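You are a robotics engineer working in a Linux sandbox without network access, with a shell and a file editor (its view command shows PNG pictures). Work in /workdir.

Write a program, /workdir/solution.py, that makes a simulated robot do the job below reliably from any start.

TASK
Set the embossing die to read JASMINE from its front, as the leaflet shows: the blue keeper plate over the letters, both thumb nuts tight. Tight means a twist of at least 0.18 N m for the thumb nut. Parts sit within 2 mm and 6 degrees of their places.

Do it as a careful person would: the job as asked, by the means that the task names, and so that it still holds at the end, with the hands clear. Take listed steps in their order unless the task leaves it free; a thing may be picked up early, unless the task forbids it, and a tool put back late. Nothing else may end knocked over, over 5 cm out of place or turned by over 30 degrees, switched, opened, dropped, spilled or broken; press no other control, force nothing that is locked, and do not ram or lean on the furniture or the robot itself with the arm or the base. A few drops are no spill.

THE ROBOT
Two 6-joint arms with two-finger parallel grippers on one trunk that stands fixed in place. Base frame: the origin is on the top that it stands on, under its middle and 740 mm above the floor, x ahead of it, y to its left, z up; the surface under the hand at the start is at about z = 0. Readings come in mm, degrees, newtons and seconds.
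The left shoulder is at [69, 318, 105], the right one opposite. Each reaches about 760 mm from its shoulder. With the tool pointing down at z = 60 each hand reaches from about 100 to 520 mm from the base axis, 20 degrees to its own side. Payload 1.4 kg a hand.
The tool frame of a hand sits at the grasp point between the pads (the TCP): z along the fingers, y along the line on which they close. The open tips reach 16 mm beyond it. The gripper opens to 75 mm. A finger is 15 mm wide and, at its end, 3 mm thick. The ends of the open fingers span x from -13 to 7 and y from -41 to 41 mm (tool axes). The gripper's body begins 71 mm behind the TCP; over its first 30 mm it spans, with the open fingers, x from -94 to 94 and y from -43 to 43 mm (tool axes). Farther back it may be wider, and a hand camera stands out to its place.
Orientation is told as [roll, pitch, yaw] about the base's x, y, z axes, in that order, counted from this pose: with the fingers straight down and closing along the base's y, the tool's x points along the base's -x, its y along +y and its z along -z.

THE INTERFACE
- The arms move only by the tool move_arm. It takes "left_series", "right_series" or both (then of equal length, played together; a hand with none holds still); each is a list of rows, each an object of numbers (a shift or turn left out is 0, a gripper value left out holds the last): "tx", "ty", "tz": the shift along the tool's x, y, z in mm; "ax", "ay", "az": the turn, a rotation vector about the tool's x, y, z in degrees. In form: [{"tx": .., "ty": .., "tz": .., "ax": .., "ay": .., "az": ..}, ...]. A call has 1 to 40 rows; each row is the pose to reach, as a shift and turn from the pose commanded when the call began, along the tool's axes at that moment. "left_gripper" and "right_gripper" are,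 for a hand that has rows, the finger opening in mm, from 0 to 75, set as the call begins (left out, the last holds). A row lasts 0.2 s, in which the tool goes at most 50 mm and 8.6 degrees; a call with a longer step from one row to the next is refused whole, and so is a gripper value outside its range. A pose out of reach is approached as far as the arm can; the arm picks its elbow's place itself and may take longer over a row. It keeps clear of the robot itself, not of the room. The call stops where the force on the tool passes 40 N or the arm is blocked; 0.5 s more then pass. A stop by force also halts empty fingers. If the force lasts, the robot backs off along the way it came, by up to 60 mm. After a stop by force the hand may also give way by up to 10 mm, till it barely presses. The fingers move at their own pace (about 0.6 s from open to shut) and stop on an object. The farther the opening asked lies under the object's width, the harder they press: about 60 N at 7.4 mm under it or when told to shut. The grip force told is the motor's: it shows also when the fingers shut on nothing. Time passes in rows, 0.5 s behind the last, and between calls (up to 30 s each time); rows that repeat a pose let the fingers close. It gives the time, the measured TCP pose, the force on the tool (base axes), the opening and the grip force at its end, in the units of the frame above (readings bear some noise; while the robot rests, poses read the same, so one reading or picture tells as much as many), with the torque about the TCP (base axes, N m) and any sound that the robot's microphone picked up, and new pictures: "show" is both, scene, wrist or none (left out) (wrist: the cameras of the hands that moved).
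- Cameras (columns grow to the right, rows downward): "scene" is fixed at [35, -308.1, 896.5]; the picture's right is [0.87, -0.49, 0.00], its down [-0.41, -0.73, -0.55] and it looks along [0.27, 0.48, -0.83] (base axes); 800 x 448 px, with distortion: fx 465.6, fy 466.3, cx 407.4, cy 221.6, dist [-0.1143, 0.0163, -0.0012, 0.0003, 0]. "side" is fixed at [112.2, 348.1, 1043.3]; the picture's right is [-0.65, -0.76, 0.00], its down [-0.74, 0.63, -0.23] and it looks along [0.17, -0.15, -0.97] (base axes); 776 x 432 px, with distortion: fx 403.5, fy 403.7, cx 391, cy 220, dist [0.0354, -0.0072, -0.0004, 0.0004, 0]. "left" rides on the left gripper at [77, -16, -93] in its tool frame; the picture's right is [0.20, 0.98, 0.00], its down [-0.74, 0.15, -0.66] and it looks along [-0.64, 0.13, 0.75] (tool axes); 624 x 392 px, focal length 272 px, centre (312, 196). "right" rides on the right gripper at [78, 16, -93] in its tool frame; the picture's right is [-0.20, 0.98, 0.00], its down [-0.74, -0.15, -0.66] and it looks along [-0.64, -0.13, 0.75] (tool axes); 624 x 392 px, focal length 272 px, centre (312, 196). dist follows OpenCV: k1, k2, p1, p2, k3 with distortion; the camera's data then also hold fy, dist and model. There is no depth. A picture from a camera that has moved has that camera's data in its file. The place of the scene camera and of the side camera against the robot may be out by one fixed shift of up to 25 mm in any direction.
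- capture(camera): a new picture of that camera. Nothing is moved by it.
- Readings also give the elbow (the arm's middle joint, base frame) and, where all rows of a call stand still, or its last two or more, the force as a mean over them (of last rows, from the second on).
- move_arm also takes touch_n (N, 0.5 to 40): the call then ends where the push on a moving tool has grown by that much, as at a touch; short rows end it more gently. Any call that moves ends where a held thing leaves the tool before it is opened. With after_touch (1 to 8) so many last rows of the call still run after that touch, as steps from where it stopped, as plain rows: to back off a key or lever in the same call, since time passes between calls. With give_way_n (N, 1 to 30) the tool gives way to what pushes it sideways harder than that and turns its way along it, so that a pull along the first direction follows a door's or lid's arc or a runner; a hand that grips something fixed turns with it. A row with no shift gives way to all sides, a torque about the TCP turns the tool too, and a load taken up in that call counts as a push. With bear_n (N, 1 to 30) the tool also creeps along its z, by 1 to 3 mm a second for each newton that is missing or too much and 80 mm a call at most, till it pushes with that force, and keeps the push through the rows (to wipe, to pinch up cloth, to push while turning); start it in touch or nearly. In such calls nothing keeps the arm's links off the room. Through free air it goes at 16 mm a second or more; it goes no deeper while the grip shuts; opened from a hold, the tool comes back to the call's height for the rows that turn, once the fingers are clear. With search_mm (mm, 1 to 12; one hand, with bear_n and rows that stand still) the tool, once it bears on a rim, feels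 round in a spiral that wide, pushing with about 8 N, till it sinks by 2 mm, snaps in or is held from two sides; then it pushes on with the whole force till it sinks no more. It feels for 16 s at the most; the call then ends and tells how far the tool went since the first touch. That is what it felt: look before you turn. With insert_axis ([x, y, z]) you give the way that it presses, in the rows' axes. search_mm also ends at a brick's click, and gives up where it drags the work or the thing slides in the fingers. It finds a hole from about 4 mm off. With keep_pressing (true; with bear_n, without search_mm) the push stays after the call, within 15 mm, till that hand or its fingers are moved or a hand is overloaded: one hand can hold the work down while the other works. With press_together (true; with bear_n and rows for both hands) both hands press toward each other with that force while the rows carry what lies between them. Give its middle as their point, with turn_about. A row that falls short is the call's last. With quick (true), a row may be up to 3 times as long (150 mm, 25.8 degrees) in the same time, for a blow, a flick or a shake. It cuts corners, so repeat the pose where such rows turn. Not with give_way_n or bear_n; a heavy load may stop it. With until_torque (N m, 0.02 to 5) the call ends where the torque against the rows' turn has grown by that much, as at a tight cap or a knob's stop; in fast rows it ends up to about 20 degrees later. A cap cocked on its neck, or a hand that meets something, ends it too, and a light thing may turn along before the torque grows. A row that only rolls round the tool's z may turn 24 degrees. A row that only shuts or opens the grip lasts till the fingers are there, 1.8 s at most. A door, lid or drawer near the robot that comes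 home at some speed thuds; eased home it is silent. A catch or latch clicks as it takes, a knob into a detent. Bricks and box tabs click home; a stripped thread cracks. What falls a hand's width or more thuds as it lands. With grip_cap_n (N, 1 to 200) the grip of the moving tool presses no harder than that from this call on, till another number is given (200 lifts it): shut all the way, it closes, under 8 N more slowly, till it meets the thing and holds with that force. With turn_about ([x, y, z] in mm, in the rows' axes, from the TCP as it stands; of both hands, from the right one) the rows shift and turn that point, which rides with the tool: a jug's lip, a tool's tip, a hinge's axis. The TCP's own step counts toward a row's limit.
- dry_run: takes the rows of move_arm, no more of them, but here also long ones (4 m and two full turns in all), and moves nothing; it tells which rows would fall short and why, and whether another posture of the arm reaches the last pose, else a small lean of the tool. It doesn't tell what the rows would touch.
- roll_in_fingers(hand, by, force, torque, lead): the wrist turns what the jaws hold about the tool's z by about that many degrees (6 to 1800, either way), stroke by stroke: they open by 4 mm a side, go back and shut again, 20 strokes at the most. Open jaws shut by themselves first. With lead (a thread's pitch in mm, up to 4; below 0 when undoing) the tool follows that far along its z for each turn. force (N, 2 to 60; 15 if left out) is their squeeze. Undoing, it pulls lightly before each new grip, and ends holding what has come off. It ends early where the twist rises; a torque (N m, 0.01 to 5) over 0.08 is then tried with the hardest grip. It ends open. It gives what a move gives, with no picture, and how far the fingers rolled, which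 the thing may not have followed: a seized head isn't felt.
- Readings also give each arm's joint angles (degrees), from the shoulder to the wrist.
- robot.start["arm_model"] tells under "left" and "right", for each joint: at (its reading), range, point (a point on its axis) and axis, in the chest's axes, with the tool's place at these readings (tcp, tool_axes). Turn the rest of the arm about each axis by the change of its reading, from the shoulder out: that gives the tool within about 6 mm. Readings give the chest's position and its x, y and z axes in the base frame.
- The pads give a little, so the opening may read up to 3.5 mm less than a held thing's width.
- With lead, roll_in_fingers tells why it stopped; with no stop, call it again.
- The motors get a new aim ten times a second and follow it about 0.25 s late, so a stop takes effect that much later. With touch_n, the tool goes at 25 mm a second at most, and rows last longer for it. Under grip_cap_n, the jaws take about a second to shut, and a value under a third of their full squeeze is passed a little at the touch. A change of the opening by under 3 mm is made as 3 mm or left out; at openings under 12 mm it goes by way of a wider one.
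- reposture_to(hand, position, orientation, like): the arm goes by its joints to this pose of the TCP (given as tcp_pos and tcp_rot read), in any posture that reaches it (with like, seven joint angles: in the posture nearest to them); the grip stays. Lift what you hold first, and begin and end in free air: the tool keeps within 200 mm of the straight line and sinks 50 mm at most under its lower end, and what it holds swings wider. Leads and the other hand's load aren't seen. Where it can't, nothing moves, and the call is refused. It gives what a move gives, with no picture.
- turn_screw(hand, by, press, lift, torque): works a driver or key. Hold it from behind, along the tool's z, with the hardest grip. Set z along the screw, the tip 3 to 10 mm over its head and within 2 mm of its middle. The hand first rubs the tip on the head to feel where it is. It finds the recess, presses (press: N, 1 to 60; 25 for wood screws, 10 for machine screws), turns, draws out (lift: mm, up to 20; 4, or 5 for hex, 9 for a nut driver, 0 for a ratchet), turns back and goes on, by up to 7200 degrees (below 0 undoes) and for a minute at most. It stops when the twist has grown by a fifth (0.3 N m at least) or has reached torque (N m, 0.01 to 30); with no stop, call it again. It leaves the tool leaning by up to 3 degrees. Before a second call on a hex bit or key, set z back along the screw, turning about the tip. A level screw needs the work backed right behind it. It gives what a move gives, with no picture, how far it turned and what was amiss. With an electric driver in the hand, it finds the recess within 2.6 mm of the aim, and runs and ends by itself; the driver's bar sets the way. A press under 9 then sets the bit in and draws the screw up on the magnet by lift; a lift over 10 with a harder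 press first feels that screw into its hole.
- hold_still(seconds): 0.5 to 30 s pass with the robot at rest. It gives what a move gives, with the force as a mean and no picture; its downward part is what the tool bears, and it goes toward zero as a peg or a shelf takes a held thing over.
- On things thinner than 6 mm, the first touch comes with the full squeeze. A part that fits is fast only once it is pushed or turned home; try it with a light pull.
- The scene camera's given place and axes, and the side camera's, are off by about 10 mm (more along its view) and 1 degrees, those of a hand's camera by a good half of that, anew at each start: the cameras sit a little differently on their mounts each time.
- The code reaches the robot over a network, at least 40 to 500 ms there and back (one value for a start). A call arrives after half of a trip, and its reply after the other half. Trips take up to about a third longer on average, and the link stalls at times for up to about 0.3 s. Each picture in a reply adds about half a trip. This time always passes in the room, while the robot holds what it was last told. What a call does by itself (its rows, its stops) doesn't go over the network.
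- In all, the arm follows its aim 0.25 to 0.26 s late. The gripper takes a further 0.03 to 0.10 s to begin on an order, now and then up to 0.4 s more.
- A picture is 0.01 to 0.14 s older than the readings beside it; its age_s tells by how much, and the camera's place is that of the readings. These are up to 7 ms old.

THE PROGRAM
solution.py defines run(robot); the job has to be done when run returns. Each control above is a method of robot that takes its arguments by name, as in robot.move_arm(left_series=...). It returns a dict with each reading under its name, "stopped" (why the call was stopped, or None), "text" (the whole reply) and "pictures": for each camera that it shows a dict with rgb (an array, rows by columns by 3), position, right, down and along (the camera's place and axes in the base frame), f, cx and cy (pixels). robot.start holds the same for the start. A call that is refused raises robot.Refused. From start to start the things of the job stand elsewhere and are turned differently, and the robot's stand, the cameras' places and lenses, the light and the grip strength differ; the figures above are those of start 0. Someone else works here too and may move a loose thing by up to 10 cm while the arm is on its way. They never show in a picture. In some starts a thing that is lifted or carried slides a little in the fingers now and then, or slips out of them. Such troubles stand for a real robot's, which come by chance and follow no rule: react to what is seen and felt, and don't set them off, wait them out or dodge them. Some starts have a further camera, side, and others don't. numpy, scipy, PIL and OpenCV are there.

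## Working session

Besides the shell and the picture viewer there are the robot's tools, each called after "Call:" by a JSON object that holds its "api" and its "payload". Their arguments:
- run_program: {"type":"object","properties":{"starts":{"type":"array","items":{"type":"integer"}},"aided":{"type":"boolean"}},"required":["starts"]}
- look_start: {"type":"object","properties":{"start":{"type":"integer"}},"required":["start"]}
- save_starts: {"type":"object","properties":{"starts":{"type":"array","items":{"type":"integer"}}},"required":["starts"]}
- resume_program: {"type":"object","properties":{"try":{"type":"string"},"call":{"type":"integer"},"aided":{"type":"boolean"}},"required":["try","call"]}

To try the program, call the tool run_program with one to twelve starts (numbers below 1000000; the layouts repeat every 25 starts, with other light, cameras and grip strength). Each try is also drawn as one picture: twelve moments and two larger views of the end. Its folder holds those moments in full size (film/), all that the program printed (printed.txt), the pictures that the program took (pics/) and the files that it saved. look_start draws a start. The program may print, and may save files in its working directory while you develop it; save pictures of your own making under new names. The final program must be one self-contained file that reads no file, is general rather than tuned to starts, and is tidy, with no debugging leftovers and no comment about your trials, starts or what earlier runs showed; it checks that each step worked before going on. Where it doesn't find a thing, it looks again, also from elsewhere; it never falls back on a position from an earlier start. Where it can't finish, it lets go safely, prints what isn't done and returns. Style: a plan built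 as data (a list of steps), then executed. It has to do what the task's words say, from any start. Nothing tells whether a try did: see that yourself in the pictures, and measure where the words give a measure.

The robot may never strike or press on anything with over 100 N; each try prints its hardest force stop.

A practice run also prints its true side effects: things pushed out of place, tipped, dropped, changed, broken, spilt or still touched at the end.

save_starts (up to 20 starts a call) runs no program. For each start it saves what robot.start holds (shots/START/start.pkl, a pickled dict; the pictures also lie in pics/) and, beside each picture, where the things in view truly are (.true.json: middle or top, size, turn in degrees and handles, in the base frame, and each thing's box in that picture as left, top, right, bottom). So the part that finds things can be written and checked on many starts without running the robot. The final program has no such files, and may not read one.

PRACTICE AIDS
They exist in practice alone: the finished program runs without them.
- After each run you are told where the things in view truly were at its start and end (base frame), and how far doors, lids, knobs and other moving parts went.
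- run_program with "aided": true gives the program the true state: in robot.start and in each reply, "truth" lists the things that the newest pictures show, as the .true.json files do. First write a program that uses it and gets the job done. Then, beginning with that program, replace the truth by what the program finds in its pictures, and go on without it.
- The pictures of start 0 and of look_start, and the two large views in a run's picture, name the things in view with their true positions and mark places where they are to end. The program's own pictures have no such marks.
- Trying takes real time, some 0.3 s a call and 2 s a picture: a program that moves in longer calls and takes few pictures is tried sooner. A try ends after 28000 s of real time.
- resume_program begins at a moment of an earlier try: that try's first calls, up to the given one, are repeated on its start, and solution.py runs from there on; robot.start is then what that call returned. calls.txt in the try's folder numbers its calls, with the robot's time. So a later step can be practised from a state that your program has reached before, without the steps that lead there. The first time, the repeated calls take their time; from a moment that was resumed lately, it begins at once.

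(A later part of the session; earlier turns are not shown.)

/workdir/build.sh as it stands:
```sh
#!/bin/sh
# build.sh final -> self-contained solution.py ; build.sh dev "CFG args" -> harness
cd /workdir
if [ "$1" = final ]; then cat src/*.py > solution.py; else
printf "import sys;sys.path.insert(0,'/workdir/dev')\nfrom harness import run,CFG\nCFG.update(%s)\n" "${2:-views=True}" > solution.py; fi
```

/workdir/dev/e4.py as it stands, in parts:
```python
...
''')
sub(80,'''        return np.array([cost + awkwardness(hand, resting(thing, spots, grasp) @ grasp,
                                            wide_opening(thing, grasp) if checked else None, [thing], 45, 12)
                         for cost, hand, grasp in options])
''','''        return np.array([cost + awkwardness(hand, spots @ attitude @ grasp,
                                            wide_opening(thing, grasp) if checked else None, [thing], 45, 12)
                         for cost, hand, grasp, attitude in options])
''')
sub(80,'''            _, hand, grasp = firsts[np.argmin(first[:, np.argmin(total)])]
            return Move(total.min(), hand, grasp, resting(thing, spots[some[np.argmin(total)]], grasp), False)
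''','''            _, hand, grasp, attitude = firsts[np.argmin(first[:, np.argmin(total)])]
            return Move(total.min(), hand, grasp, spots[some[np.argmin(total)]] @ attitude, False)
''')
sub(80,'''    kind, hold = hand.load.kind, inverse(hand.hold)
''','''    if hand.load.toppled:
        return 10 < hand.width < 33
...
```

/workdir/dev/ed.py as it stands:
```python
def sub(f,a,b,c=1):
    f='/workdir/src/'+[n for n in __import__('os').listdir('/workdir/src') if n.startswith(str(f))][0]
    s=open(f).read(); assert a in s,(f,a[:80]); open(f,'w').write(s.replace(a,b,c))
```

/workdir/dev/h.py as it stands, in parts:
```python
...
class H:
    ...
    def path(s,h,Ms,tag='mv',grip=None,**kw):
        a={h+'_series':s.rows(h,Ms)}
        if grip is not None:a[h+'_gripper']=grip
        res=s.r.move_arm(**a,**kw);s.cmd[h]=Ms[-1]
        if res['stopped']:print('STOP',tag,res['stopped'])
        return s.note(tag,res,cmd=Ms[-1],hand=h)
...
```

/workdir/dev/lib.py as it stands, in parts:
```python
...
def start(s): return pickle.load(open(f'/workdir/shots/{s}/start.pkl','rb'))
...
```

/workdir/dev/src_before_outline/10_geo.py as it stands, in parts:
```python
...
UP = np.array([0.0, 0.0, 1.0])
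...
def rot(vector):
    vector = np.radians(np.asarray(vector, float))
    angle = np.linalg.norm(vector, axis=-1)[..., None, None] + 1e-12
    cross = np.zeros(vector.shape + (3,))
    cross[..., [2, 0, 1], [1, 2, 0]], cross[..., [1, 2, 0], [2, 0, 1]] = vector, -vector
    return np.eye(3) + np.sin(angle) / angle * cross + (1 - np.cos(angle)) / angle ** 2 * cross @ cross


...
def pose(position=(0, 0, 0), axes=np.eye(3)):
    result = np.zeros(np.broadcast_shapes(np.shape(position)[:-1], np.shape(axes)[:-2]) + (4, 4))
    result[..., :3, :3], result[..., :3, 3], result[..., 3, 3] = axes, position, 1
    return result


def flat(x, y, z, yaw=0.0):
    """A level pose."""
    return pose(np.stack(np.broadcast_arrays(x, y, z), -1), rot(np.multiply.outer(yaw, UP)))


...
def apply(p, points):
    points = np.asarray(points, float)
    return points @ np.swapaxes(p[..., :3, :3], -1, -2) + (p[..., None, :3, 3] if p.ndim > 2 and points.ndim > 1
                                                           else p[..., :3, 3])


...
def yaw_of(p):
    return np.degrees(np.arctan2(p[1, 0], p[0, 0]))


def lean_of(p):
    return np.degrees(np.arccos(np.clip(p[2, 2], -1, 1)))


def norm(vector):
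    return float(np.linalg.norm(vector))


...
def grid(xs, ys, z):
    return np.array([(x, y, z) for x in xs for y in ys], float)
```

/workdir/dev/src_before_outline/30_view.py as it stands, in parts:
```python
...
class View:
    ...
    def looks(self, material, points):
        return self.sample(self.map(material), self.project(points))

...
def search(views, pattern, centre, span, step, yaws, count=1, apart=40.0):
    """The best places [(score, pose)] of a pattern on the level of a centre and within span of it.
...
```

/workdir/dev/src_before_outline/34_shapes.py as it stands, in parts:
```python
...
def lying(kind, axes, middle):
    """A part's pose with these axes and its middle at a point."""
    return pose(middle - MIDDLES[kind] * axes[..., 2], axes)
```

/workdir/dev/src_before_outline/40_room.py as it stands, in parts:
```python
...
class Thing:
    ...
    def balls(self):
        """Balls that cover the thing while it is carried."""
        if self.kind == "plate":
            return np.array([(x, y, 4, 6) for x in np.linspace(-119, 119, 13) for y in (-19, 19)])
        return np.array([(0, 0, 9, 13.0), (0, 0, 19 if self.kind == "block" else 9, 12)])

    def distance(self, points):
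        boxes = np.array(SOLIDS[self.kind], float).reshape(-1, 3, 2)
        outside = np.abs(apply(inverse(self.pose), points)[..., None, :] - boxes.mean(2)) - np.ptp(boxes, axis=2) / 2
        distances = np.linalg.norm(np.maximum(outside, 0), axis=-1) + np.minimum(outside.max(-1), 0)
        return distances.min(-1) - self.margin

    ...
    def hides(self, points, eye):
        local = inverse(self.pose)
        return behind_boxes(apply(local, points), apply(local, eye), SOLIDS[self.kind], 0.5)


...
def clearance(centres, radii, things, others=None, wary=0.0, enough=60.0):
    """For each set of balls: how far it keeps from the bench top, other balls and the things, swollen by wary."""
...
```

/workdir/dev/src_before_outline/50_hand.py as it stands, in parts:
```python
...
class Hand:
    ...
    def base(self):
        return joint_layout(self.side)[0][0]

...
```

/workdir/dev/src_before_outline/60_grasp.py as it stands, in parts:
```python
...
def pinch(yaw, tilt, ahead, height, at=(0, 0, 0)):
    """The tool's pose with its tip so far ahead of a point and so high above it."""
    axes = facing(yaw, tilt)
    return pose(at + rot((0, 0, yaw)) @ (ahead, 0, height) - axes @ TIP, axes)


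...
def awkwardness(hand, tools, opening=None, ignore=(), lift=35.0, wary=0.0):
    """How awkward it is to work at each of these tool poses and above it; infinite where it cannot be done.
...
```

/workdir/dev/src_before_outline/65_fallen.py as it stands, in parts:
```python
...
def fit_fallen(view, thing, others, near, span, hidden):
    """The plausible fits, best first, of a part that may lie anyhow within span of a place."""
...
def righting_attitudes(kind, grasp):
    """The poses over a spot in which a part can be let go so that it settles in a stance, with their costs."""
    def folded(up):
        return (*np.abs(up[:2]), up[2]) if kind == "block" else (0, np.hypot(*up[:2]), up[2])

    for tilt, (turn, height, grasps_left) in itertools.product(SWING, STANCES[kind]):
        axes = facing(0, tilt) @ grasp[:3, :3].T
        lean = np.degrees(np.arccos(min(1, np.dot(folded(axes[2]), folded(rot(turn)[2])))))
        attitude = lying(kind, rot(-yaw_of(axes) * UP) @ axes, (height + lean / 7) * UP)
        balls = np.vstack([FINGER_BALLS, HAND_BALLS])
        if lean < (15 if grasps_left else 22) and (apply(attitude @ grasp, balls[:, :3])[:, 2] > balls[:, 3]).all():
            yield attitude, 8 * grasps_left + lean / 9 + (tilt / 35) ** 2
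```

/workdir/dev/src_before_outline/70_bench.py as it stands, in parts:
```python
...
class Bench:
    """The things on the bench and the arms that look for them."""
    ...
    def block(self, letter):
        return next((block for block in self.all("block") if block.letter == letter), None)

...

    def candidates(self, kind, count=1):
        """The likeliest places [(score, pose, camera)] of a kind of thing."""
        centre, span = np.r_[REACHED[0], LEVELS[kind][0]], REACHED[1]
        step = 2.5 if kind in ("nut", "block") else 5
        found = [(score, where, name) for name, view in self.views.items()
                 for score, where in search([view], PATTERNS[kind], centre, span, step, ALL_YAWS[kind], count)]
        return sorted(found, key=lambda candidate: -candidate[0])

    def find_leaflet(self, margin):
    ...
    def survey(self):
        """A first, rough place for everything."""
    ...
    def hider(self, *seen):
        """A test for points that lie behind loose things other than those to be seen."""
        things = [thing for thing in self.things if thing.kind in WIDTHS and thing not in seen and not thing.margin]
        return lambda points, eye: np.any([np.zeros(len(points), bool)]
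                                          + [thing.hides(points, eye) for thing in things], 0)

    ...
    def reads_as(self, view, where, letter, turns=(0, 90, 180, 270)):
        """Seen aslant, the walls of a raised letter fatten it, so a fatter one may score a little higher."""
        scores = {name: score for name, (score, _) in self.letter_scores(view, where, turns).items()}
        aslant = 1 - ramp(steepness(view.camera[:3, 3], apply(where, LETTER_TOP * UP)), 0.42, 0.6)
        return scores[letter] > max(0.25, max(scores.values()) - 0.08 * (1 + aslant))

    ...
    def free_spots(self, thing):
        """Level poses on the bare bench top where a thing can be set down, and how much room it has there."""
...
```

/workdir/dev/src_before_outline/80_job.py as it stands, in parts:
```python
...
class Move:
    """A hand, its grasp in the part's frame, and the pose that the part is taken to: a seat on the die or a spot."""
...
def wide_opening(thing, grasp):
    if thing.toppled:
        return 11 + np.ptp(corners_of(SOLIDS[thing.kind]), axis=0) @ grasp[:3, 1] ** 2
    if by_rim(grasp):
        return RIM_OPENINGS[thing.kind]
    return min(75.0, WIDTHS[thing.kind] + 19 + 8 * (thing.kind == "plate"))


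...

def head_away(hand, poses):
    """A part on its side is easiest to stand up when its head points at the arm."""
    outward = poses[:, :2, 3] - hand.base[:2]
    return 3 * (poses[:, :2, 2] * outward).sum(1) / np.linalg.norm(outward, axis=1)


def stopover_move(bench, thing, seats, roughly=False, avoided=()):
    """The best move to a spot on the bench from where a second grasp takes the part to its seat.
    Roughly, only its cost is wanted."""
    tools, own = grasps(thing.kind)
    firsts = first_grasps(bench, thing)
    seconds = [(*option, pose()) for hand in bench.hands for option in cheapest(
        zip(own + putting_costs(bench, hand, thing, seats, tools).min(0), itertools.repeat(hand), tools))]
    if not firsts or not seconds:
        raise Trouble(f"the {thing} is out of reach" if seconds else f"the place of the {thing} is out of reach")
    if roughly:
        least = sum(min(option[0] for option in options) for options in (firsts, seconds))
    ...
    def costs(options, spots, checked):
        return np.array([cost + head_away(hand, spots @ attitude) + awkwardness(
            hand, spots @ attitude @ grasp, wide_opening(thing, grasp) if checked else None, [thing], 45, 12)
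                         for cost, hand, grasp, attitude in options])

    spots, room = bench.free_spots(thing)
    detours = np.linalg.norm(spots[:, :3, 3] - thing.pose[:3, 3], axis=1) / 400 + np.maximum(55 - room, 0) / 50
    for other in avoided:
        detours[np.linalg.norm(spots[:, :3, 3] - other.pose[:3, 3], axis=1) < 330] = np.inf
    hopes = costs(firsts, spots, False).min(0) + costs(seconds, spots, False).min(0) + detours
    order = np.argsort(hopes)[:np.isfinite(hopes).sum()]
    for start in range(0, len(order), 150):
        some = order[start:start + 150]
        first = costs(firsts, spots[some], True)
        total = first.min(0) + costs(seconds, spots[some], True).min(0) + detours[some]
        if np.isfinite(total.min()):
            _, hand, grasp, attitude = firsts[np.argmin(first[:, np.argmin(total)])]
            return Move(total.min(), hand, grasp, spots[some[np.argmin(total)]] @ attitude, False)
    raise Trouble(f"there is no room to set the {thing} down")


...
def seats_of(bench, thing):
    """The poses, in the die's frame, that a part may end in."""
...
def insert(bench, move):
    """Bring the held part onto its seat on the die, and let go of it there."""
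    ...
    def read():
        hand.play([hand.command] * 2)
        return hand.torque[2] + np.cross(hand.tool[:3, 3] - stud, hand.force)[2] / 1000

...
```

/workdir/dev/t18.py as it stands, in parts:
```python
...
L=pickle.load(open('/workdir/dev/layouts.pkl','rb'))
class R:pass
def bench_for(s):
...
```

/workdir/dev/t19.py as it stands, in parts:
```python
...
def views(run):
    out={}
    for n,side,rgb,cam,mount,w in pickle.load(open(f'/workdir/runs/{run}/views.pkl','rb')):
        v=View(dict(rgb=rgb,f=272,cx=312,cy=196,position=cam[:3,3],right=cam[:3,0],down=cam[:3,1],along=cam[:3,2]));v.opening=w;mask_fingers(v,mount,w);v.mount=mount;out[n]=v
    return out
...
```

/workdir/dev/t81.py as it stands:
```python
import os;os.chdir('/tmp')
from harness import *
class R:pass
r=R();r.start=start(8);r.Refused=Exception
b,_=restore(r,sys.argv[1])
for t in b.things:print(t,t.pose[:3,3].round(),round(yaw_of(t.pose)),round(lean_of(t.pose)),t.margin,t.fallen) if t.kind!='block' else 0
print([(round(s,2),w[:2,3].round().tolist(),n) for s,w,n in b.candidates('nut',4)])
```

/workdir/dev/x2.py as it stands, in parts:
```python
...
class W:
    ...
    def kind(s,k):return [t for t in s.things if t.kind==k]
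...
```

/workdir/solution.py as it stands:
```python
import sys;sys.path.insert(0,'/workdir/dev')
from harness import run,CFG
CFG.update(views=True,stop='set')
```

View /workdir/dev/m.png

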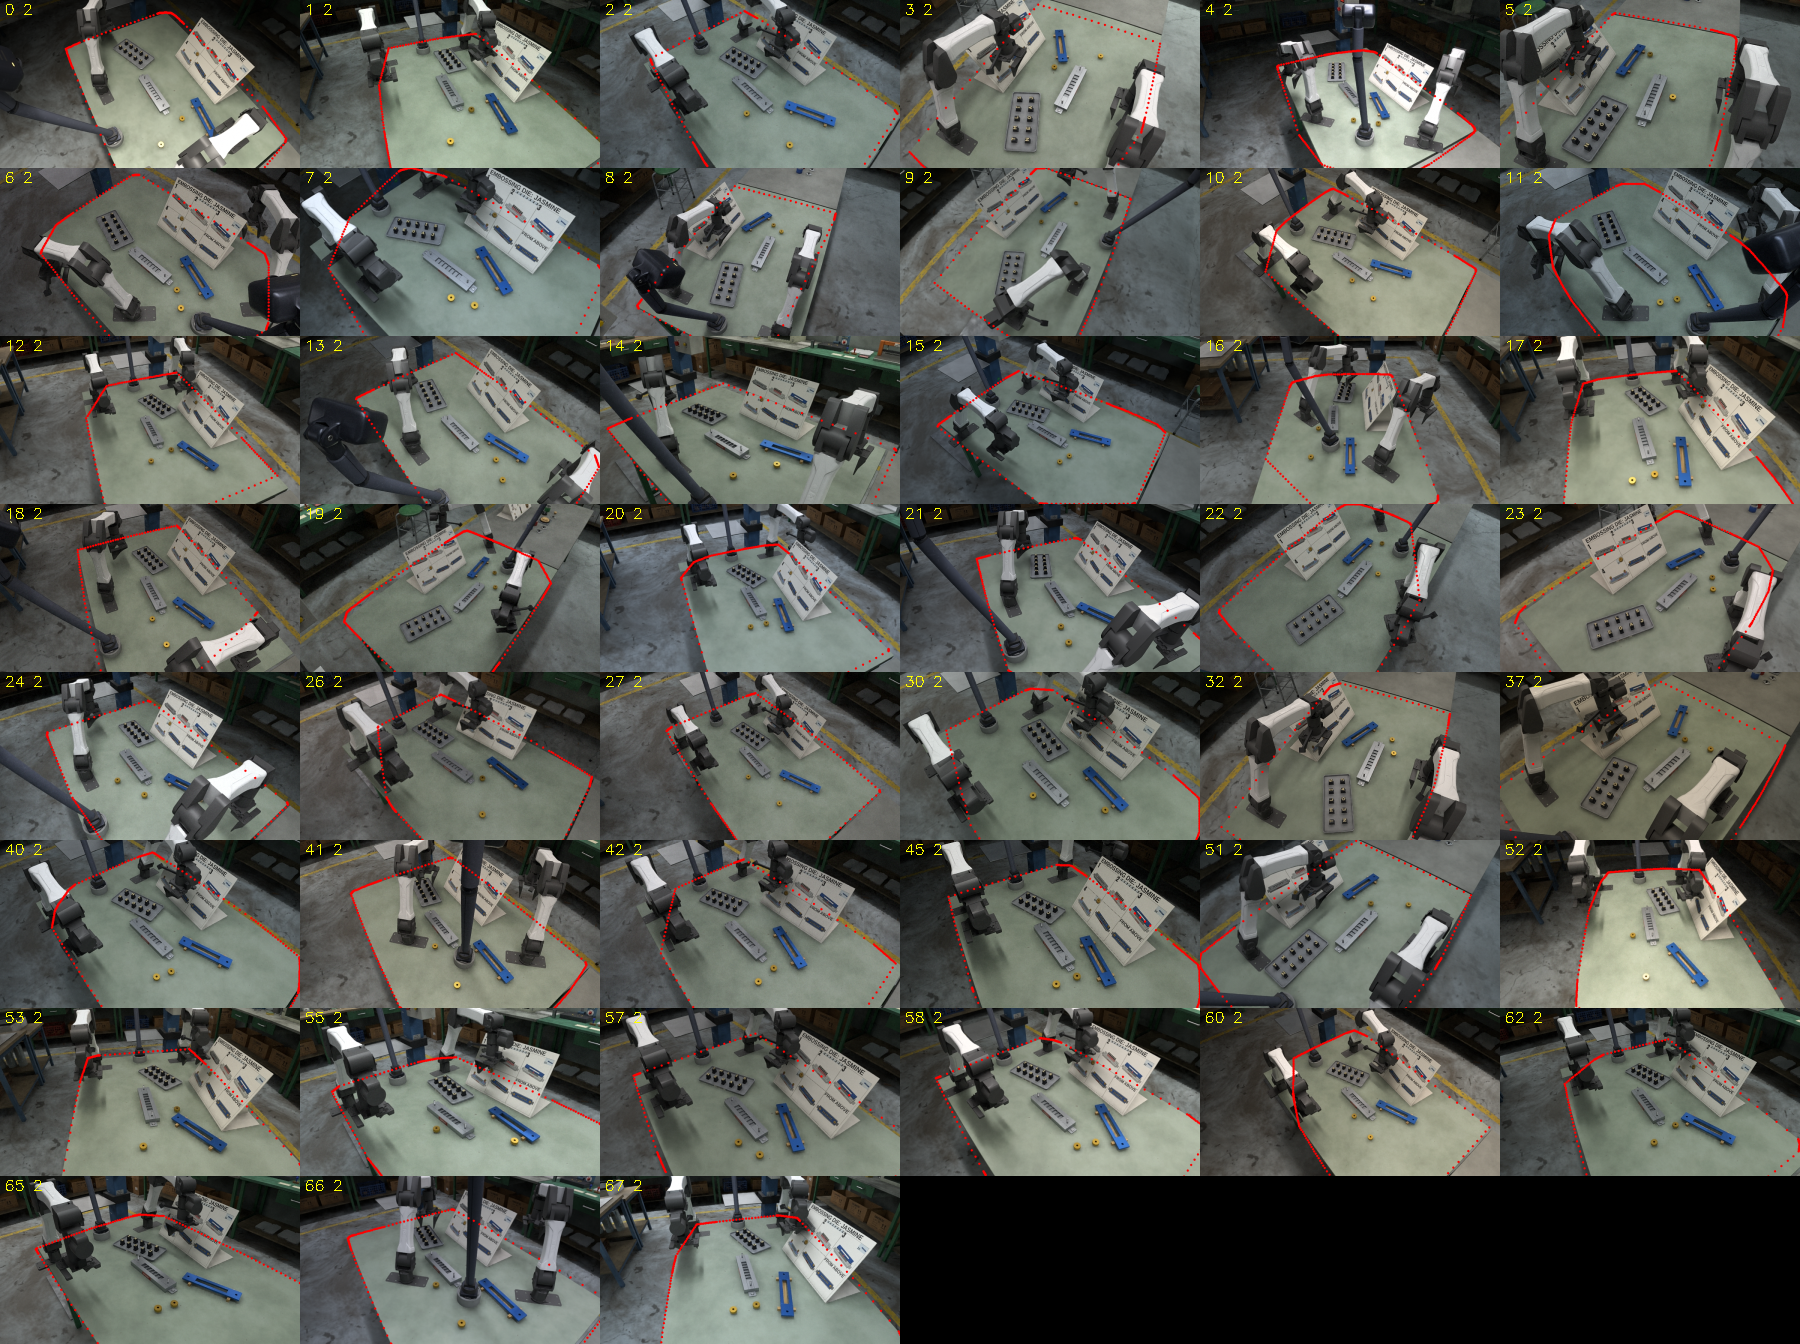

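```bash
cd /workdir && cat src/00_head.py; sed -n 1,25p src/10_geo.py; cat dev/ed.py; cat > dev/t83.py <<'E'
# offline: how many moves does it take to stand a toppled part up (ideal physics)
from t18 import *
def settle(kind,P):
    def folded(up):return np.array((*np.abs(up[:2]),up[2]) if kind=='block' else (0,np.hypot(*up[:2]),up[2]))
    up=P[2,:3];turn,height,left=max(lib.STANCES[kind],key=lambda s:folded(up)@folded(rot(s[0])[2]))
    f=folded(rot(turn)[2])
    want=np.r_[f[:2]*np.where(up[:2]<0,-1,1),f[2]] if kind=='block' else np.r_[up[:2]/max(norm(up[:2]),1e-6)*f[1],f[2]]
    w=P[:3,:3]@want;ax=np.cross(w,UP);ang=np.degrees(np.arctan2(norm(ax),w@UP))
    mid=apply(P,lib.MIDDLES[kind]*UP)
    return lib.lying(kind,rot(ax/max(norm(ax),1e-9)*ang)@P[:3,:3],np.r_[mid[:2],height]),left
for s in map(int,sys.argv[1:]):
    b=bench_for(s);rng=np.random.default_rng(s);o=[];t0=time.time()
    for trial in range(6):
        th=b.all('nut')[0] if trial%2==0 else b.block('E');keep=th.pose
        spots,room=b.free_spots(th);spots=spots[(room>35)&(np.linalg.norm(spots[:,:2,3]-b.die.pose[:2,3],axis=1)<300)]
        P=spots[rng.integers(len(spots))];turn,height,_=lib.STANCES[th.kind][rng.integers(1,4)]
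        if trial==0 and s==1:P=flat(-48,468,0,40);turn,height,_=lib.STANCES['nut'][2]
        th.pose=lib.lying(th.kind,P[:3,:3]@rot(turn),P[:3,3]+height*UP);th.fallen=True
        line=f'{th.kind[0]}{lean_of(th.pose):.0f}@{P[0,3]:.0f},{P[1,3]:.0f}'
        for k in range(6):
            try:m=lib.stopover_move(b,th,seats_of(b,th))
            except Trouble as e:line+=f' !!{e}';break
            th.pose,left=settle(th.kind,m.goal);line+=f' >{m.hand.side[0]}{lean_of(th.pose):.0f}@{th.pose[0,3]:.0f},{th.pose[1,3]:.0f}:{m.cost:.0f}'
            if not left:break
        else:line+=' LOOP'
        o.append(line);th.pose,th.fallen=keep,False
    print(s,*o,sep='\n   ',flush=True)
E
cd dev; nproc; for s in 1 0 19 16; do python3 t83.py $s > /tmp/o_$s.txt 2>&1 & done; wait; cat /tmp/o_{1,0,19,16}.txt
```

```text
"""Sets the embossing die to read JASMINE, lays the keeper plate over the letters and tightens both thumb nuts.

The fixed cameras give rough places, and the hands' cameras the exact ones. The bolted-down die serves to learn how far
the arms' readings are off. The plan is a list of steps (SURVEY and assembly, at the end of the file); each step checks
its own result and is tried again after a trouble.
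"""

import contextlib
import copy
import functools
import itertools

import cv2
import numpy as np
from scipy.optimize import least_squares, linear_sum_assignment
from scipy.sparse.csgraph import dijkstra
from scipy.spatial.transform import Rotation

# ---------------------------------------------------------------- poses (mm, degrees, 4 x 4 matrices, also in stacks)

UP = np.array([0.0, 0.0, 1.0])
TOOL_DOWN = np.diag([-1.0, 1.0, -1.0])


def rot(vector):
    vector = np.radians(np.asarray(vector, float))
    angle = np.linalg.norm(vector, axis=-1)[..., None, None] + 1e-12
    cross = np.zeros(vector.shape + (3,))
    cross[..., [2, 0, 1], [1, 2, 0]], cross[..., [1, 2, 0], [2, 0, 1]] = vector, -vector
    return np.eye(3) + np.sin(angle) / angle * cross + (1 - np.cos(angle)) / angle ** 2 * cross @ cross


def sub(f,a,b,c=1):
    f='/workdir/src/'+[n for n in __import__('os').listdir('/workdir/src') if n.startswith(str(f))][0]
    s=open(f).read(); assert a in s,(f,a[:80]); open(f,'w').write(s.replace(a,b,c))
2
/workdir/src/65_fallen.py:88: RuntimeWarning: invalid value encountered in arccos
  lean = np.degrees(np.arccos(min(1, np.dot(folded(axes[2]), folded(rot(turn)[2])))))
1
   n90@-48,468 >l90@-66,480:8 >l90@-66,510:8 >l0@-60,500:6
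   b180@570,-250 >r100@173,-87:14 >r0@240,-70:8
   n50@210,-70 >r0@210,-40:4
   b180@600,-190 >r90@150,-145:14 >r90@157,-117:9 >l90@150,-115:9 >l0@240,-10:7
   n50@360,-220 >r0@360,-220:4
   b100@630,-190 >r0@210,-130:9
/workdir/src/65_fallen.py:88: RuntimeWarning: invalid value encountered in arccos
  lean = np.degrees(np.arccos(min(1, np.dot(folded(axes[2]), folded(rot(turn)[2])))))
0
   n90@420,230 >l0@450,200:6
   b90@210,320 >l0@240,320:6
   n50@180,140 >l0@180,110:4
   b90@120,-70 >l0@120,-70:7
   n180@150,80 >l90@146,129:12 >l0@150,110:6
   b180@300,-160 >r100@255,-250:11 >r100@285,-280:8 >r100@315,-280:8 >r0@330,-280:7
/workdir/src/65_fallen.py:88: RuntimeWarning: invalid value encountered in arccos
  lean = np.degrees(np.arccos(min(1, np.dot(folded(axes[2]), folded(rot(turn)[2])))))
19
   n90@330,440 >l90@340,446:7 >l0@330,440:6
   b180@240,500 >l100@223,417:11 >l100@253,417:7 >l100@253,417:7 >l100@253,417:7 >l100@253,417:7 >l100@253,417:7 LOOP
   n50@240,440 >l0@240,440:4
   b90@450,200 >l90@433,163:8 >l0@420,170:6
   n50@270,410 >l0@270,410:4
   b180@60,140 >r100@-73,-153:12 >r100@30,-115:9 >r100@30,-115:8 >r100@30,-115:8 >r100@30,-115:8 >r100@30,-115:8 LOOP
16
   n90@180,410 >l0@180,470:6
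   b100@270,350 >l100@283,387:7 >l100@283,417:7 >l0@270,410:7
   n50@240,410 >l0@240,410:4
   b100@180,410 >l100@187,453:8 >l100@187,483:7 >l100@187,513:7 >l0@180,530:7
   n90@-60,110 >l90@-66,160:8 >l90@-66,130:7 >l90@-66,130:7 >l90@-66,130:7 >l90@-66,130:7 >l90@-66,130:7 LOOP
   b90@180,290 !!the letter E is out of reach
```

```bash
cd /workdir && cat > /tmp/e1.py <<'E'
import sys;sys.path.insert(0,'/workdir/dev')
from ed import sub
sub('00','from scipy.sparse.csgraph import dijkstra\n','from scipy.sparse.csgraph import dijkstra\nfrom scipy.spatial import ConvexHull\n')
# righting
sub('65','''    """The poses over a spot in which a part can be let go so that it settles in a stance, with their costs."""''',
'''    """The poses over a spot in which a part can be let go so that it settles in a stance, with their costs.
    If it stays on its side, its head points along the spot's x."""''')
sub('65','''        lean = np.degrees(np.arccos(min(1, np.dot(folded(axes[2]), folded(rot(turn)[2])))))
        attitude = lying(kind, rot(-yaw_of(axes) * UP) @ axes, (height + lean / 7) * UP)
''','''        lean = np.degrees(np.arccos(np.clip(np.dot(folded(axes[2]), folded(rot(turn)[2])), -1, 1)))
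        heading = yaw_of(axes[:, ::-1] if grasps_left == 1 else axes)
        attitude = lying(kind, rot(-heading * UP) @ axes, (height + lean / 7) * UP)
''')
sub('65','yield attitude, 8 * grasps_left +','yield attitude, 14 * grasps_left +')
sub('80','''def head_away(hand, poses):
    """A part on its side is easiest to stand up when its head points at the arm."""
    outward = poses[:, :2, 3] - hand.base[:2]
    return 3 * (poses[:, :2, 2] * outward).sum(1) / np.linalg.norm(outward, axis=1)


''','')
sub('80','''    """The best move to a spot on the bench from where a second grasp takes the part to its seat.
    Roughly, only its cost is wanted."""''','''    """The best move to a spot on the bench from where a second grasp takes the part to its seat
    or, if it still lies on its side, stands it up. Roughly, only its cost is wanted."""''')
sub('80','''        return np.array([cost + head_away(hand, spots @ attitude) + awkwardness(
            hand, spots @ attitude @ grasp, wide_opening(thing, grasp) if checked else None, [thing], 45, 12)
                         for cost, hand, grasp, attitude in options])

''','''        return np.array([cost + awkwardness(
            hand, spots @ attitude @ grasp, wide_opening(thing, grasp) if checked else None, [thing], 45, 12)
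                         for cost, hand, grasp, attitude in options])

    def totals(spots, checked):
        onward = costs(seconds, spots, checked).min(0)
        if thing.toppled:
            turners = [(0, hand, pinch(yaw, tilt, 0, 10), pose())
                       for hand in bench.hands for yaw, tilt in ((180, 42), (0, -40))]
            turning = np.minimum(2 * costs(turners, spots, checked).min(0), 9) + min(cost for cost, *_ in seconds)
            onward = np.array([turning if lean_of(attitude) > 30 else onward for *_, attitude in firsts])
        return costs(firsts, spots, checked) + onward

''')
sub('80','''    hopes = costs(firsts, spots, False).min(0) + costs(seconds, spots, False).min(0) + detours
''','''    hopes = totals(spots, False).min(0) + detours
''')
sub('80','''        first = costs(firsts, spots[some], True)
        total = first.min(0) + costs(seconds, spots[some], True).min(0) + detours[some]
        if np.isfinite(total.min()):
            _, hand, grasp, attitude = firsts[np.argmin(first[:, np.argmin(total)])]
            return Move(total.min(), hand, grasp, spots[some[np.argmin(total)]] @ attitude, False)
''','''        total = totals(spots[some], True) + detours[some]
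        if np.isfinite(total.min()):
            way, spot = np.unravel_index(np.argmin(total), total.shape)
            _, hand, grasp, attitude = firsts[way]
            return Move(total.min(), hand, grasp, spots[some[spot]] @ attitude, False)
''')
# outline
sub('70','''    def candidates(self, kind, count=1):
        """The likeliest places [(score, pose, camera)] of a kind of thing."""
        centre, span = np.r_[REACHED[0], LEVELS[kind][0]], REACHED[1]
        step = 2.5 if kind in ("nut", "block") else 5
        found = [(score, where, name) for name, view in self.views.items()
                 for score, where in search([view], PATTERNS[kind], centre, span, step, ALL_YAWS[kind], count)]
        return sorted(found, key=lambda candidate: -candidate[0])
''','''    def inland(self, points):
        """How far points lie inside the outline of the green top. What no fixed camera shows is not outside it."""
        def shown(material, places):
            return np.max([view.looks(material, places) for view in self.views.values()], 0) > 0.6

        places = grid(range(-300, 1100, 10), range(-700, 1000, 10), 0).reshape(140, -1, 3)
        bare = cv2.morphologyEx(np.uint8(shown("table", places)), cv2.MORPH_OPEN, np.ones((3, 3)))
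        areas = cv2.connectedComponents(bare)[1]
        sides = ConvexHull(places[areas == 1 + np.argmax(np.bincount(areas.ravel())[1:])][:, :2]).equations
        inside = -(points[:, :2] @ sides[:, :2].T + sides[:, 2]).max(1)
        return np.where(shown("clear", points), inside, np.maximum(inside, 0))

    def may_lie(self, view, poses):
        """Which of these poses are on the bench, and neither beyond its edge nor pictures on the leaflet."""
        points = np.reshape(poses, (-1, 4, 4))[:, :3, 3] + 12 * UP
        printed = [leaflet.hides(points, view.camera[:3, 3]) for leaflet in self.all("leaflet") if leaflet.margin < 40]
        return (self.inland(points) > -25) & ~np.any(printed, 0) if len(points) else []

    def candidates(self, kind, count=1):
        """The likeliest places [(score, pose, camera)] of a kind of thing, up to count from each camera."""
        centre, span = np.r_[REACHED[0], LEVELS[kind][0]], REACHED[1]
        step, found = 2.5 if kind in ("nut", "block") else 5, []
        for name, view in self.views.items():
            scores, poses = zip(*search([view], PATTERNS[kind], centre, span, step, ALL_YAWS[kind], count + 12))
            found += list(itertools.compress(zip(scores, poses, [name] * 99), self.may_lie(view, poses)))[:count]
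        return sorted(found, key=lambda candidate: -candidate[0])
''')
E
python3 /tmp/e1.py; grep -n "def yaw_of" -A4 src/10_geo.py;  grep -n "def lean_of" -A4 src/10_geo.py; grep -n "def behind_boxes" -A14 src/*.py
```

```text
73:def yaw_of(p):
74-    return np.degrees(np.arctan2(p[1, 0], p[0, 0]))
75-
76-
77-def lean_of(p):
77:def lean_of(p):
78-    return np.degrees(np.arccos(np.clip(p[2, 2], -1, 1)))
79-
80-
81-def norm(vector):
src/32_edges.py:40:def behind_boxes(points, eye, boxes, margin=-0.05):
src/32_edges.py-41-    """Which points are hidden from the eye by boxes (x0, x1, y0, y1, z0, z1)."""
src/32_edges.py-42-    boxes = np.asarray(boxes, float).reshape(-1, 3, 2)
src/32_edges.py-43-    rays = eye - points
src/32_edges.py-44-    rays = np.where(np.abs(rays) < 1e-9, 1e-9, rays)[:, None]
src/32_edges.py-45-    a, b = (boxes[:, :, 0] - margin - points[:, None]) / rays, (boxes[:, :, 1] + margin - points[:, None]) / rays
src/32_edges.py-46-    enter, leave = np.minimum(a, b).max(-1), np.maximum(a, b).min(-1)
src/32_edges.py-47-    return ((enter < leave) & (leave > 0) & (enter < 1)).any(1)
src/32_edges.py-48-
src/32_edges.py-49-
src/32_edges.py-50-def seek_edges(view, samples, reach):
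src/32_edges.py-51-    """For edge samples in the camera's axes: the pixels where the edge truly lies, its normals there,
src/32_edges.py-52-    how plain it is, and how many pixels long a millimetre of it is."""
src/32_edges.py-53-    at = view.pixels(samples[:, :3])
src/32_edges.py-54-    along = 10 * (view.pixels(samples[:, :3] + 0.1 * samples[:, 3:6]) - at)Traceback (most recent call last):
  File "/tmp/e1.py", line 3, in <module>
    sub('00','from scipy.sparse.csgraph import dijkstra\n','from scipy.sparse.csgraph import dijkstra\nfrom scipy.spatial import ConvexHull\n')
    ~~~^^^^^^^^^^^^^^^^^^^^^^^^^^^^^^^^^^^^^^^^^^^^^^^^^^^^^^^^^^^^^^^^^^^^^^^^^^^^^^^^^^^^^^^^^^^^^^^^^^^^^^^^^^^^^^^^^^^^^^^^^^^^^^^^^^^^^^^^
  File "/workdir/dev/ed.py", line 3, in sub
    s=open(f).read(); assert a in s,(f,a[:80]); open(f,'w').write(s.replace(a,b,c))
                             ^^^^^^
AssertionError: ('/workdir/src/00_head.py', 'from scipy.sparse.csgraph import dijkstra\n')
```

```bash
cd /workdir && python3 - <<'E'
s=open('/tmp/e1.py').read()
s=s.replace("sub('00','from scipy.sparse","sub('10','from scipy.sparse")
a=s.index('    def may_lie');b=s.index("''')",a)
s=s[:a]+'''    def may_lie(self, view, where):
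        """Whether what a view shows at a pose is on the bench, and neither beyond its edge nor on the leaflet."""
        point = where[None, :3, 3] + 12 * UP
        return self.inland(point)[0] > -25 and not any(
            leaflet.hides(point, view.camera[:3, 3])[0] for leaflet in self.all("leaflet"))

    def candidates(self, kind, count=1):
        """The likeliest places [(score, pose, camera)] of a kind of thing, up to count from each camera."""
        centre, span = np.r_[REACHED[0], LEVELS[kind][0]], REACHED[1]
        step, found = 2.5 if kind in ("nut", "block") else 5, []
        for name, view in self.views.items():
            places = search([view], PATTERNS[kind], centre, span, step, ALL_YAWS[kind], count + 12)
            found += itertools.islice(((*place, name) for place in places if self.may_lie(view, place[1])), count)
        return sorted(found, key=lambda candidate: -candidate[0])
'''+s[b:]
s+='''
sub('70',"""        if kind == "block":
            places = [place for place in places if self.reads_as(view, place[1], thing.letter)]
""","""        if kind == "block":
            places = [place for place in places if self.reads_as(view, place[1], thing.letter)]
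        if kind == "nut":
            places = [place for place in places if self.may_lie(view, place[1])]
""")
sub('70',"""        for found in fit_fallen(view, thing, others, near, span, self.hider(thing)):
""","""        for found in fit_fallen(view, thing, others, near, span, self.hider(thing)):
            if not self.may_lie(view, found.pose):
                continue
""")
sub('70',"""        unseen = self.all("stand")[0].distance(places) > 0
""","""        unseen = (self.all("stand")[0].distance(places) > 0) & (self.inland(places) > -25)
""")
sub('70',"""        room = clearance(centres, balls[:, 3], others) * (bare.mean(1) > 0.7)
""","""        room = np.minimum(clearance(centres, balls[:, 3], others), self.inland(spots[:, :3, 3]) - 30)
        room *= bare.mean(1) > 0.7
""")
'''
exec(s)
E
cd dev; for s in 1 0; do python3 t83.py $s > /tmp/o_$s.txt 2>&1 & done; wait;for s in 19 16; do python3 t83.py $s > /tmp/o_$s.txt 2>&1 & done; wait; cat /tmp/o_{1,0,19,16}.txt;  python3 t81.py '065_start169/ck_set*' | tail -1
```

```text
1
   n90@-48,468 >l90@-72,440:17 >l0@-60,410:6
   b180@570,-250 >r100@360,-205:20 >l0@270,-160:8
   n50@210,-70 >r0@210,-70:4
   b180@600,-190 >r90@360,-205:22 >l0@240,-10:8
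   n50@360,-220 >r0@360,-220:4
   b100@630,-190 >r0@210,-70:9
0
   n90@420,230 >l0@420,170:6
   b90@210,320 >l0@240,320:6
   n50@180,140 >l0@180,110:4
   b90@120,-70 >l0@120,-70:6
   n180@150,80 >r90@130,74:20 >l0@150,80:6
   b180@300,-160 >r100@300,-205:19 >l0@150,-70:7
19
   n90@330,440 >l0@330,440:7
   b180@240,500 >l100@233,513:19 >l0@240,530:6
   n50@240,440 >l0@240,440:4
   b90@450,200 >l0@450,200:8
   n50@270,410 >l0@270,410:4
   b180@60,140 >r100@103,103:20 >l0@150,110:7
16
   n90@180,410 >l0@180,470:6
   b100@270,350 >l100@283,373:17 >l0@270,410:6
   n50@240,410 >l0@240,410:4
   b100@180,410 >l100@240,455:17 >l0@240,440:6
   n90@-60,110 >l90@-60,98:17 >l0@-60,110:6
   b90@180,290 !!the letter E is out of reach
[(0.97, [112.0, 30.0], 'side'), (0.91, [100.0, 32.0], 'scene'), (0.53, [140.0, 172.0], 'side'), (0.3, [148.0, -312.0], 'scene'), (0.3, [148.0, -235.0], 'scene'), (0.3, [150.0, -402.0], 'scene'), (0.3, [5.0, -105.0], 'side'), (0.3, [45.0, -120.0], 'side')]
```

```bash
cd /workdir/dev && cat > t84.py <<'E'
from t18 import *
o=[]
for s in sorted(int(x) for x in os.listdir('/workdir/shots')):
    r=R();r.start=start(s);b=Bench(r);T=L[s%25]['things'];line=[]
    for views in (dict(b.views),{'scene':b.views['scene']}):
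        b.views=views;b.survey()
        P=np.array([t['centre'] for t in T if t['name'] not in('leaflet',)]);d=b.inland(P)
        nuts=[t['centre'] for t in T if 'nut' in t['name']]
        ok=[b.may_lie(v,flat(*n[:2],0,0)) for n in nuts for v in views.values()]
        c=b.candidates('nut',3);rank=[next((k for k,(_,w,_) in enumerate(c) if norm(w[:2,3]-n[:2])<45),'-') for n in nuts]
        line.append(f'{d.min():.0f}/{sum(ok)}of{len(ok)}/{rank}')
    o.append(f'{s}:'+' '.join(line))
print(*o,sep=' | ')
E
python3 t84.py > /tmp/a.txt 2>&1 & python3 t18.py 0 1 2 3 4 5 6 7 8 16 19 20 > /tmp/b.txt 2>&1; wait; cat /tmp/a.txt /tmp/b.txt
```

```text
0:231/4of4/[0, 1] 57/2of2/[0, 1] | 1:248/4of4/[1, 0] 97/2of2/[1, 0] | 2:283/4of4/[1, 0] 109/2of2/[1, 0] | 3:267/4of4/[0, 2] 93/2of2/[0, 1] | 4:294/4of4/[1, 0] -31/2of2/[1, 0] | 5:223/4of4/[0, 1] 84/2of2/[0, 1] | 6:211/4of4/[1, 0] 107/2of2/[1, 0] | 7:307/4of4/[0, 1] 105/2of2/[0, 1] | 8:234/4of4/[0, 1] 133/2of2/[1, 0] | 9:201/4of4/[1, 0] 179/2of2/[0, 1] | 10:299/4of4/[1, 0] 213/2of2/[1, 0] | 11:271/4of4/[1, 0] 105/2of2/[1, 0] | 12:268/4of4/[0, 1] 258/2of2/[0, 1] | 13:226/4of4/[1, 0] 119/2of2/[1, 0] | 14:174/4of4/[0, 1] 68/2of2/[0, 1] | 15:238/4of4/[0, 1] 238/2of2/[0, 1] | 16:165/4of4/[1, 0] 165/2of2/[1, 0] | 17:134/4of4/[0, 1] 117/2of2/[0, 1] | 18:167/4of4/[1, 0] 75/2of2/[1, 0] | 19:226/4of4/[2, 0] 138/2of2/[1, 0] | 20:266/4of4/[1, 0] 232/2of2/[0, 1] | 21:154/4of4/[1, 0] 75/2of2/[1, 0] | 22:186/4of4/[1, 0] 143/2of2/[0, '-'] | 23:227/4of4/[1, 0] 100/2of2/[1, 0] | 24:235/4of4/[1, 0] 47/2of2/[1, 0] | 26:240/4of4/[1, 0] 103/2of2/[1, 0] | 27:250/4of4/[2, 0] 187/2of2/[1, 0] | 30:277/4of4/[0, 1] 117/2of2/[0, 1] | 32:242/4of4/[0, 1] 85/2of2/[0, 1] | 37:279/4of4/[0, 1] 93/2of2/[0, 1] | 40:253/4of4/[0, 1] 110/2of2/[0, 1] | 41:165/4of4/[0, 2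] 37/2of2/[0, 1] | 42:218/4of4/[0, 1] 98/2of2/[0, 1] | 45:284/4of4/[0, 1] 105/2of2/[0, 1] | 51:233/4of4/[0, 1] 25/2of2/[0, 1] | 52:262/4of4/[0, 1] 145/2of2/[0, 1] | 53:286/4of4/[1, 0] 130/2of2/[1, 0] | 55:175/4of4/[1, 0] 139/2of2/[0, 1] | 57:243/4of4/[0, 1] 99/2of2/[0, 1] | 58:248/4of4/[0, 1] 116/2of2/[0, 1] | 60:267/4of4/[1, 0] 199/2of2/[1, 0] | 62:274/4of4/[0, 1] 151/2of2/[0, 1] | 65:167/4of4/[2, 0] 112/2of2/[1, 0] | 66:165/4of4/[1, 0] 94/2of2/[1, 0] | 67:260/4of4/[0, 1] 118/2of2/[0, 1]
0 | Jl8:1.7 Al8:1.7 Sl8:1.7 Ml8:1.9 Il8:1.7 Nl0:2.8 El8:2.0 plr24:2.6 nul0:2.0 [l240/0] nur0:1.9 [l235/0] 19s
1 nur66:6.9@480,-160> pll66:8.6@390,-220> | Jl16:2.0 Al16:2.1 Sl16:2.2 Ml24:2.4 Il24:2.4 Nl30:3.1 El30:3.2 plr24:2.9 nur10:2.2 [l235/0] nul45:3.4 [l105/45] 41s
2 nur66:7.2@480,-160> pll66:8.8@450,-250> | Jl16:2.0 Al16:2.1 Sl16:2.2 Ml24:2.4 Il24:2.4 Nl8:3.7@180,-40> Nl30:2.9 El30:3.2 plr24:2.9 nur10:2.2 [l235/0] nur40:3.2 [l105/45] 37s
3 nur66:7.1@480,-160> nul28:4.9@300,-70> plr66:8.2@600,-280> | Er35:4.5 Nr30:3.5 Ir30:2.9 Mr24:2.4 Sr24:2.5 Ar24:2.3 Jr24:2.4 plr24:2.9 nur10:2.2 [r225/10] nur45:3.4 [r80/45] 39s
4 | Jl8:1.8 Al16:2.1 Sl8:2.1 Ml38:4.2@450,500> Ml8:1.9 Il16:2.3 Nl44:4.4@450,500> Nl8:1.9 El35:3.9@450,500> El8:1.9 pll0:1.9 nul0:1.8 [l235/0] nul0:1.8 [l240/0] 24s
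5 pll40:6.3@360,-130> nul66:7.4@360,-250> | Jl16:2.0 Al16:2.1 Sl16:2.2 Ml0:3.3@180,50> Ml24:2.3 Il24:2.4 Nl30:3.0 El30:3.2 pll24:2.9 nur10:2.2 [l235/0] nur40:3.2 [l105/45] 45s
6 | El30:2.9 Nl38:4.0@420,530> Nl8:1.8 Il16:2.0 Ml30:3.1 Sl8:1.8 Al8:2.0 Jl8:1.7 pll0:1.8 nul0:1.7 [l235/0] nul0:1.7 [l245/0] 18s
7 pll44:6.6@420,-190> nur66:7.2@420,-310> | Er38:5.8 Nr35:4.4 Ir30:2.9 Mr24:2.6 Sr24:2.4 Ar24:2.3 Jr16:2.3 plr24:3.0 nur10:2.2 [r225/10] nur45:3.4 [r75/45] 32s
8 nur66:6.9@480,-160> nul66:7.5@510,80> plr66:9.4@570,-220> | Er35:4.9 Nr0:5.3@180,-100> Nr35:4.4 Ir30:2.9 Mr24:2.6 Sr24:2.4 Ar24:2.4 Jr16:2.3 plr24:3.0 nur10:2.3 [r225/10] nur45:3.5 [r75/45] 39s
16 | El8:2.1 Nl8:2.3 Il8:1.8 Ml8:2.0 Sl8:1.8 Al8:1.8 Jl8:1.7 pll8:2.3 nul0:1.7 [l245/0] nul34:2.9 [r205/0] 17s
19 | El35:3.7@450,470> El8:1.7 Nl42:4.4@450,470> Nl8:1.8 Il16:2.1 Ml38:3.9@450,470> Ml8:1.7 Sl8:1.9 Al16:2.0 Jl8:1.8 pll0:2.2 nul0:1.7 [l235/0] nul0:1.7 [l245/0] 18s
20 nur66:6.8@480,-190> nur66:7.0@510,-280> plr66:9.2@390,-280> | Er35:4.9 Nr35:4.4 Ir30:2.9 Mr24:2.5 Sr24:2.4 Ar24:2.3 Jr16:2.2 plr24:3.0 nur10:2.3 [r225/10] nur45:3.4 [r75/45] 42s
```

```bash
cd /workdir
diff <(cat dev/src_before_outline/*.py) <(cat src/*.py) | grep -c '^[<>]'; grep -n "def inland" -A30 src/70_bench.py
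cd dev; cat > t85.py <<'E'
from t18 import *
for s in (4,51,41):
    r=R();r.start=start(s);b=Bench(r);b.views={'scene':b.views['scene']};T=L[s%25]['things']
    print(s,[(t['name'],round(d)) for t,d in zip(T,b.inland(np.array([t['centre'] for t in T]))) if d<80])
E
python3 t85.py
```

```text
78
78:    def inland(self, points):
79-        """How far points lie inside the outline of the green top. What no fixed camera shows is not outside it."""
80-        def shown(material, places):
81-            return np.max([view.looks(material, places) for view in self.views.values()], 0) > 0.6
82-
83-        places = grid(range(-300, 1100, 10), range(-700, 1000, 10), 0).reshape(140, -1, 3)
84-        bare = cv2.morphologyEx(np.uint8(shown("table", places)), cv2.MORPH_OPEN, np.ones((3, 3)))
85-        areas = cv2.connectedComponents(bare)[1]
86-        sides = ConvexHull(places[areas == 1 + np.argmax(np.bincount(areas.ravel())[1:])][:, :2]).equations
87-        inside = -(points[:, :2] @ sides[:, :2].T + sides[:, 2]).max(1)
88-        return np.where(shown("clear", points), inside, np.maximum(inside, 0))
89-
90-    def may_lie(self, view, where):
91-        """Whether what a view shows at a pose is on the bench, and neither beyond its edge nor on the leaflet."""
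92-        point = where[None, :3, 3] + 12 * UP
93-        return self.inland(point)[0] > -25 and not any(
94-            leaflet.hides(point, view.camera[:3, 3])[0] for leaflet in self.all("leaflet"))
95-
96-    def candidates(self, kind, count=1):
97-        """The likeliest places [(score, pose, camera)] of a kind of thing, up to count from each camera."""
98-        centre, span = np.r_[REACHED[0], LEVELS[kind][0]], REACHED[1]
99-        step, found = 2.5 if kind in ("nut", "block") else 5, []
100-        for name, view in self.views.items():
101-            places = search([view], PATTERNS[kind], centre, span, step, ALL_YAWS[kind], count + 12)
102-            found += itertools.islice(((*place, name) for place in places if self.may_lie(view, place[1])), count)
103-        return sorted(found, key=lambda candidate: -candidate[0])
104-
105-    def find_leaflet(self, margin):
106-        """The leaflet stands facing the die."""
107-        views = list(self.views.values())
108-        found = [search(views, PATTERNS["leaflet"], np.r_[REACHED[0], 0], REACHED[1], 8, yaw + np.arange(0, 30, 3))[0]
4 [('letter j block', 65), ('letter a block', 41), ('letter m block', 41), ('letter n block', -31), ('letter e block', -7), ('letter o block', 17)]
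51 [('letter m block', 73), ('letter n block', 37), ('letter t block', 25)]
41 [('letter m block', 73), ('letter n block', 73), ('letter t block', 37)]
```

```bash
cd /workdir && python3 - <<'E'
import sys;sys.path.insert(0,'/workdir/dev')
from ed import sub
sub('70','''        sides = ConvexHull(places[areas == 1 + np.argmax(np.bincount(areas.ravel())[1:])][:, :2]).equations
''','''        sizes = np.bincount(areas.ravel(), bare.ravel())
        sides = ConvexHull(places[sizes[areas] > sizes.max() / 25][:, :2]).equations
''')
sub('70','''            found += itertools.islice(((*place, name) for place in places if self.may_lie(view, place[1])), count)
''','''            found += [(score, where, name) for score, where in places
                      if kind not in STANCES or self.may_lie(view, where)][:count]
''')
E
cd dev; python3 t85.py; cat > t86.py <<'E'
from t18 import *
o=[]
P=grid(range(-300,1100,20),range(-700,1000,20),0)
for s in sorted(int(x) for x in os.listdir('/workdir/shots')):
    r=R();r.start=start(s);b=Bench(r);T=L[s%25]['things'];line=[]
    for views in (dict(b.views),{'scene':b.views['scene']}):
        b.views=views
        d=b.inland(np.array([t['centre'] for t in T if t['name']!='leaflet']))
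        line.append(f'{d.min():.0f}/{(b.inland(P)>0).sum()*4e-4:.2f}')
    o.append(f'{s}:'+' '.join(line))
print(*o,sep=' | ')
E
python3 t86.py
```

```text
4 []
51 []
41 []
0:231/1.16 115/0.98 | 1:248/1.07 97/0.87 | 2:283/1.04 109/0.83 | 3:267/0.97 93/0.81 | 4:294/1.16 233/1.03 | 5:223/0.98 84/0.70 | 6:211/1.01 107/0.89 | 7:307/1.59 105/1.35 | 8:234/0.93 133/0.76 | 9:201/1.12 179/1.07 | 10:299/1.03 213/0.93 | 11:271/1.08 105/0.86 | 12:268/0.98 258/0.88 | 13:226/1.13 119/0.93 | 14:174/1.10 147/0.90 | 15:238/1.00 238/0.92 | 16:165/1.03 165/0.95 | 17:134/0.84 117/0.79 | 18:167/0.98 75/0.89 | 19:226/1.14 226/1.06 | 20:266/1.03 232/0.93 | 21:154/1.00 75/0.82 | 22:186/1.01 143/0.92 | 23:227/1.16 146/0.99 | 24:235/1.02 220/0.97 | 26:240/1.00 103/0.80 | 27:250/1.03 187/0.89 | 30:277/1.02 117/0.80 | 32:242/0.98 85/0.81 | 37:279/1.04 93/0.82 | 40:253/1.04 110/0.79 | 41:165/1.08 99/1.04 | 42:218/0.94 98/0.80 | 45:284/1.07 105/0.86 | 51:233/1.07 97/0.89 | 52:262/1.09 145/0.92 | 53:286/0.99 130/0.80 | 55:175/0.89 139/0.77 | 57:243/1.02 99/0.79 | 58:248/1.01 116/1.11 | 60:267/1.00 199/0.87 | 62:274/0.98 151/0.84 | 65:167/1.01 112/0.80 | 66:165/1.05 94/0.99 | 67:260/1.04 118/0.82
```

```bash
cd /workdir && awk 'length>120' src/*.py; ./build.sh dev "views=False"
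```

```text
(no output)
```

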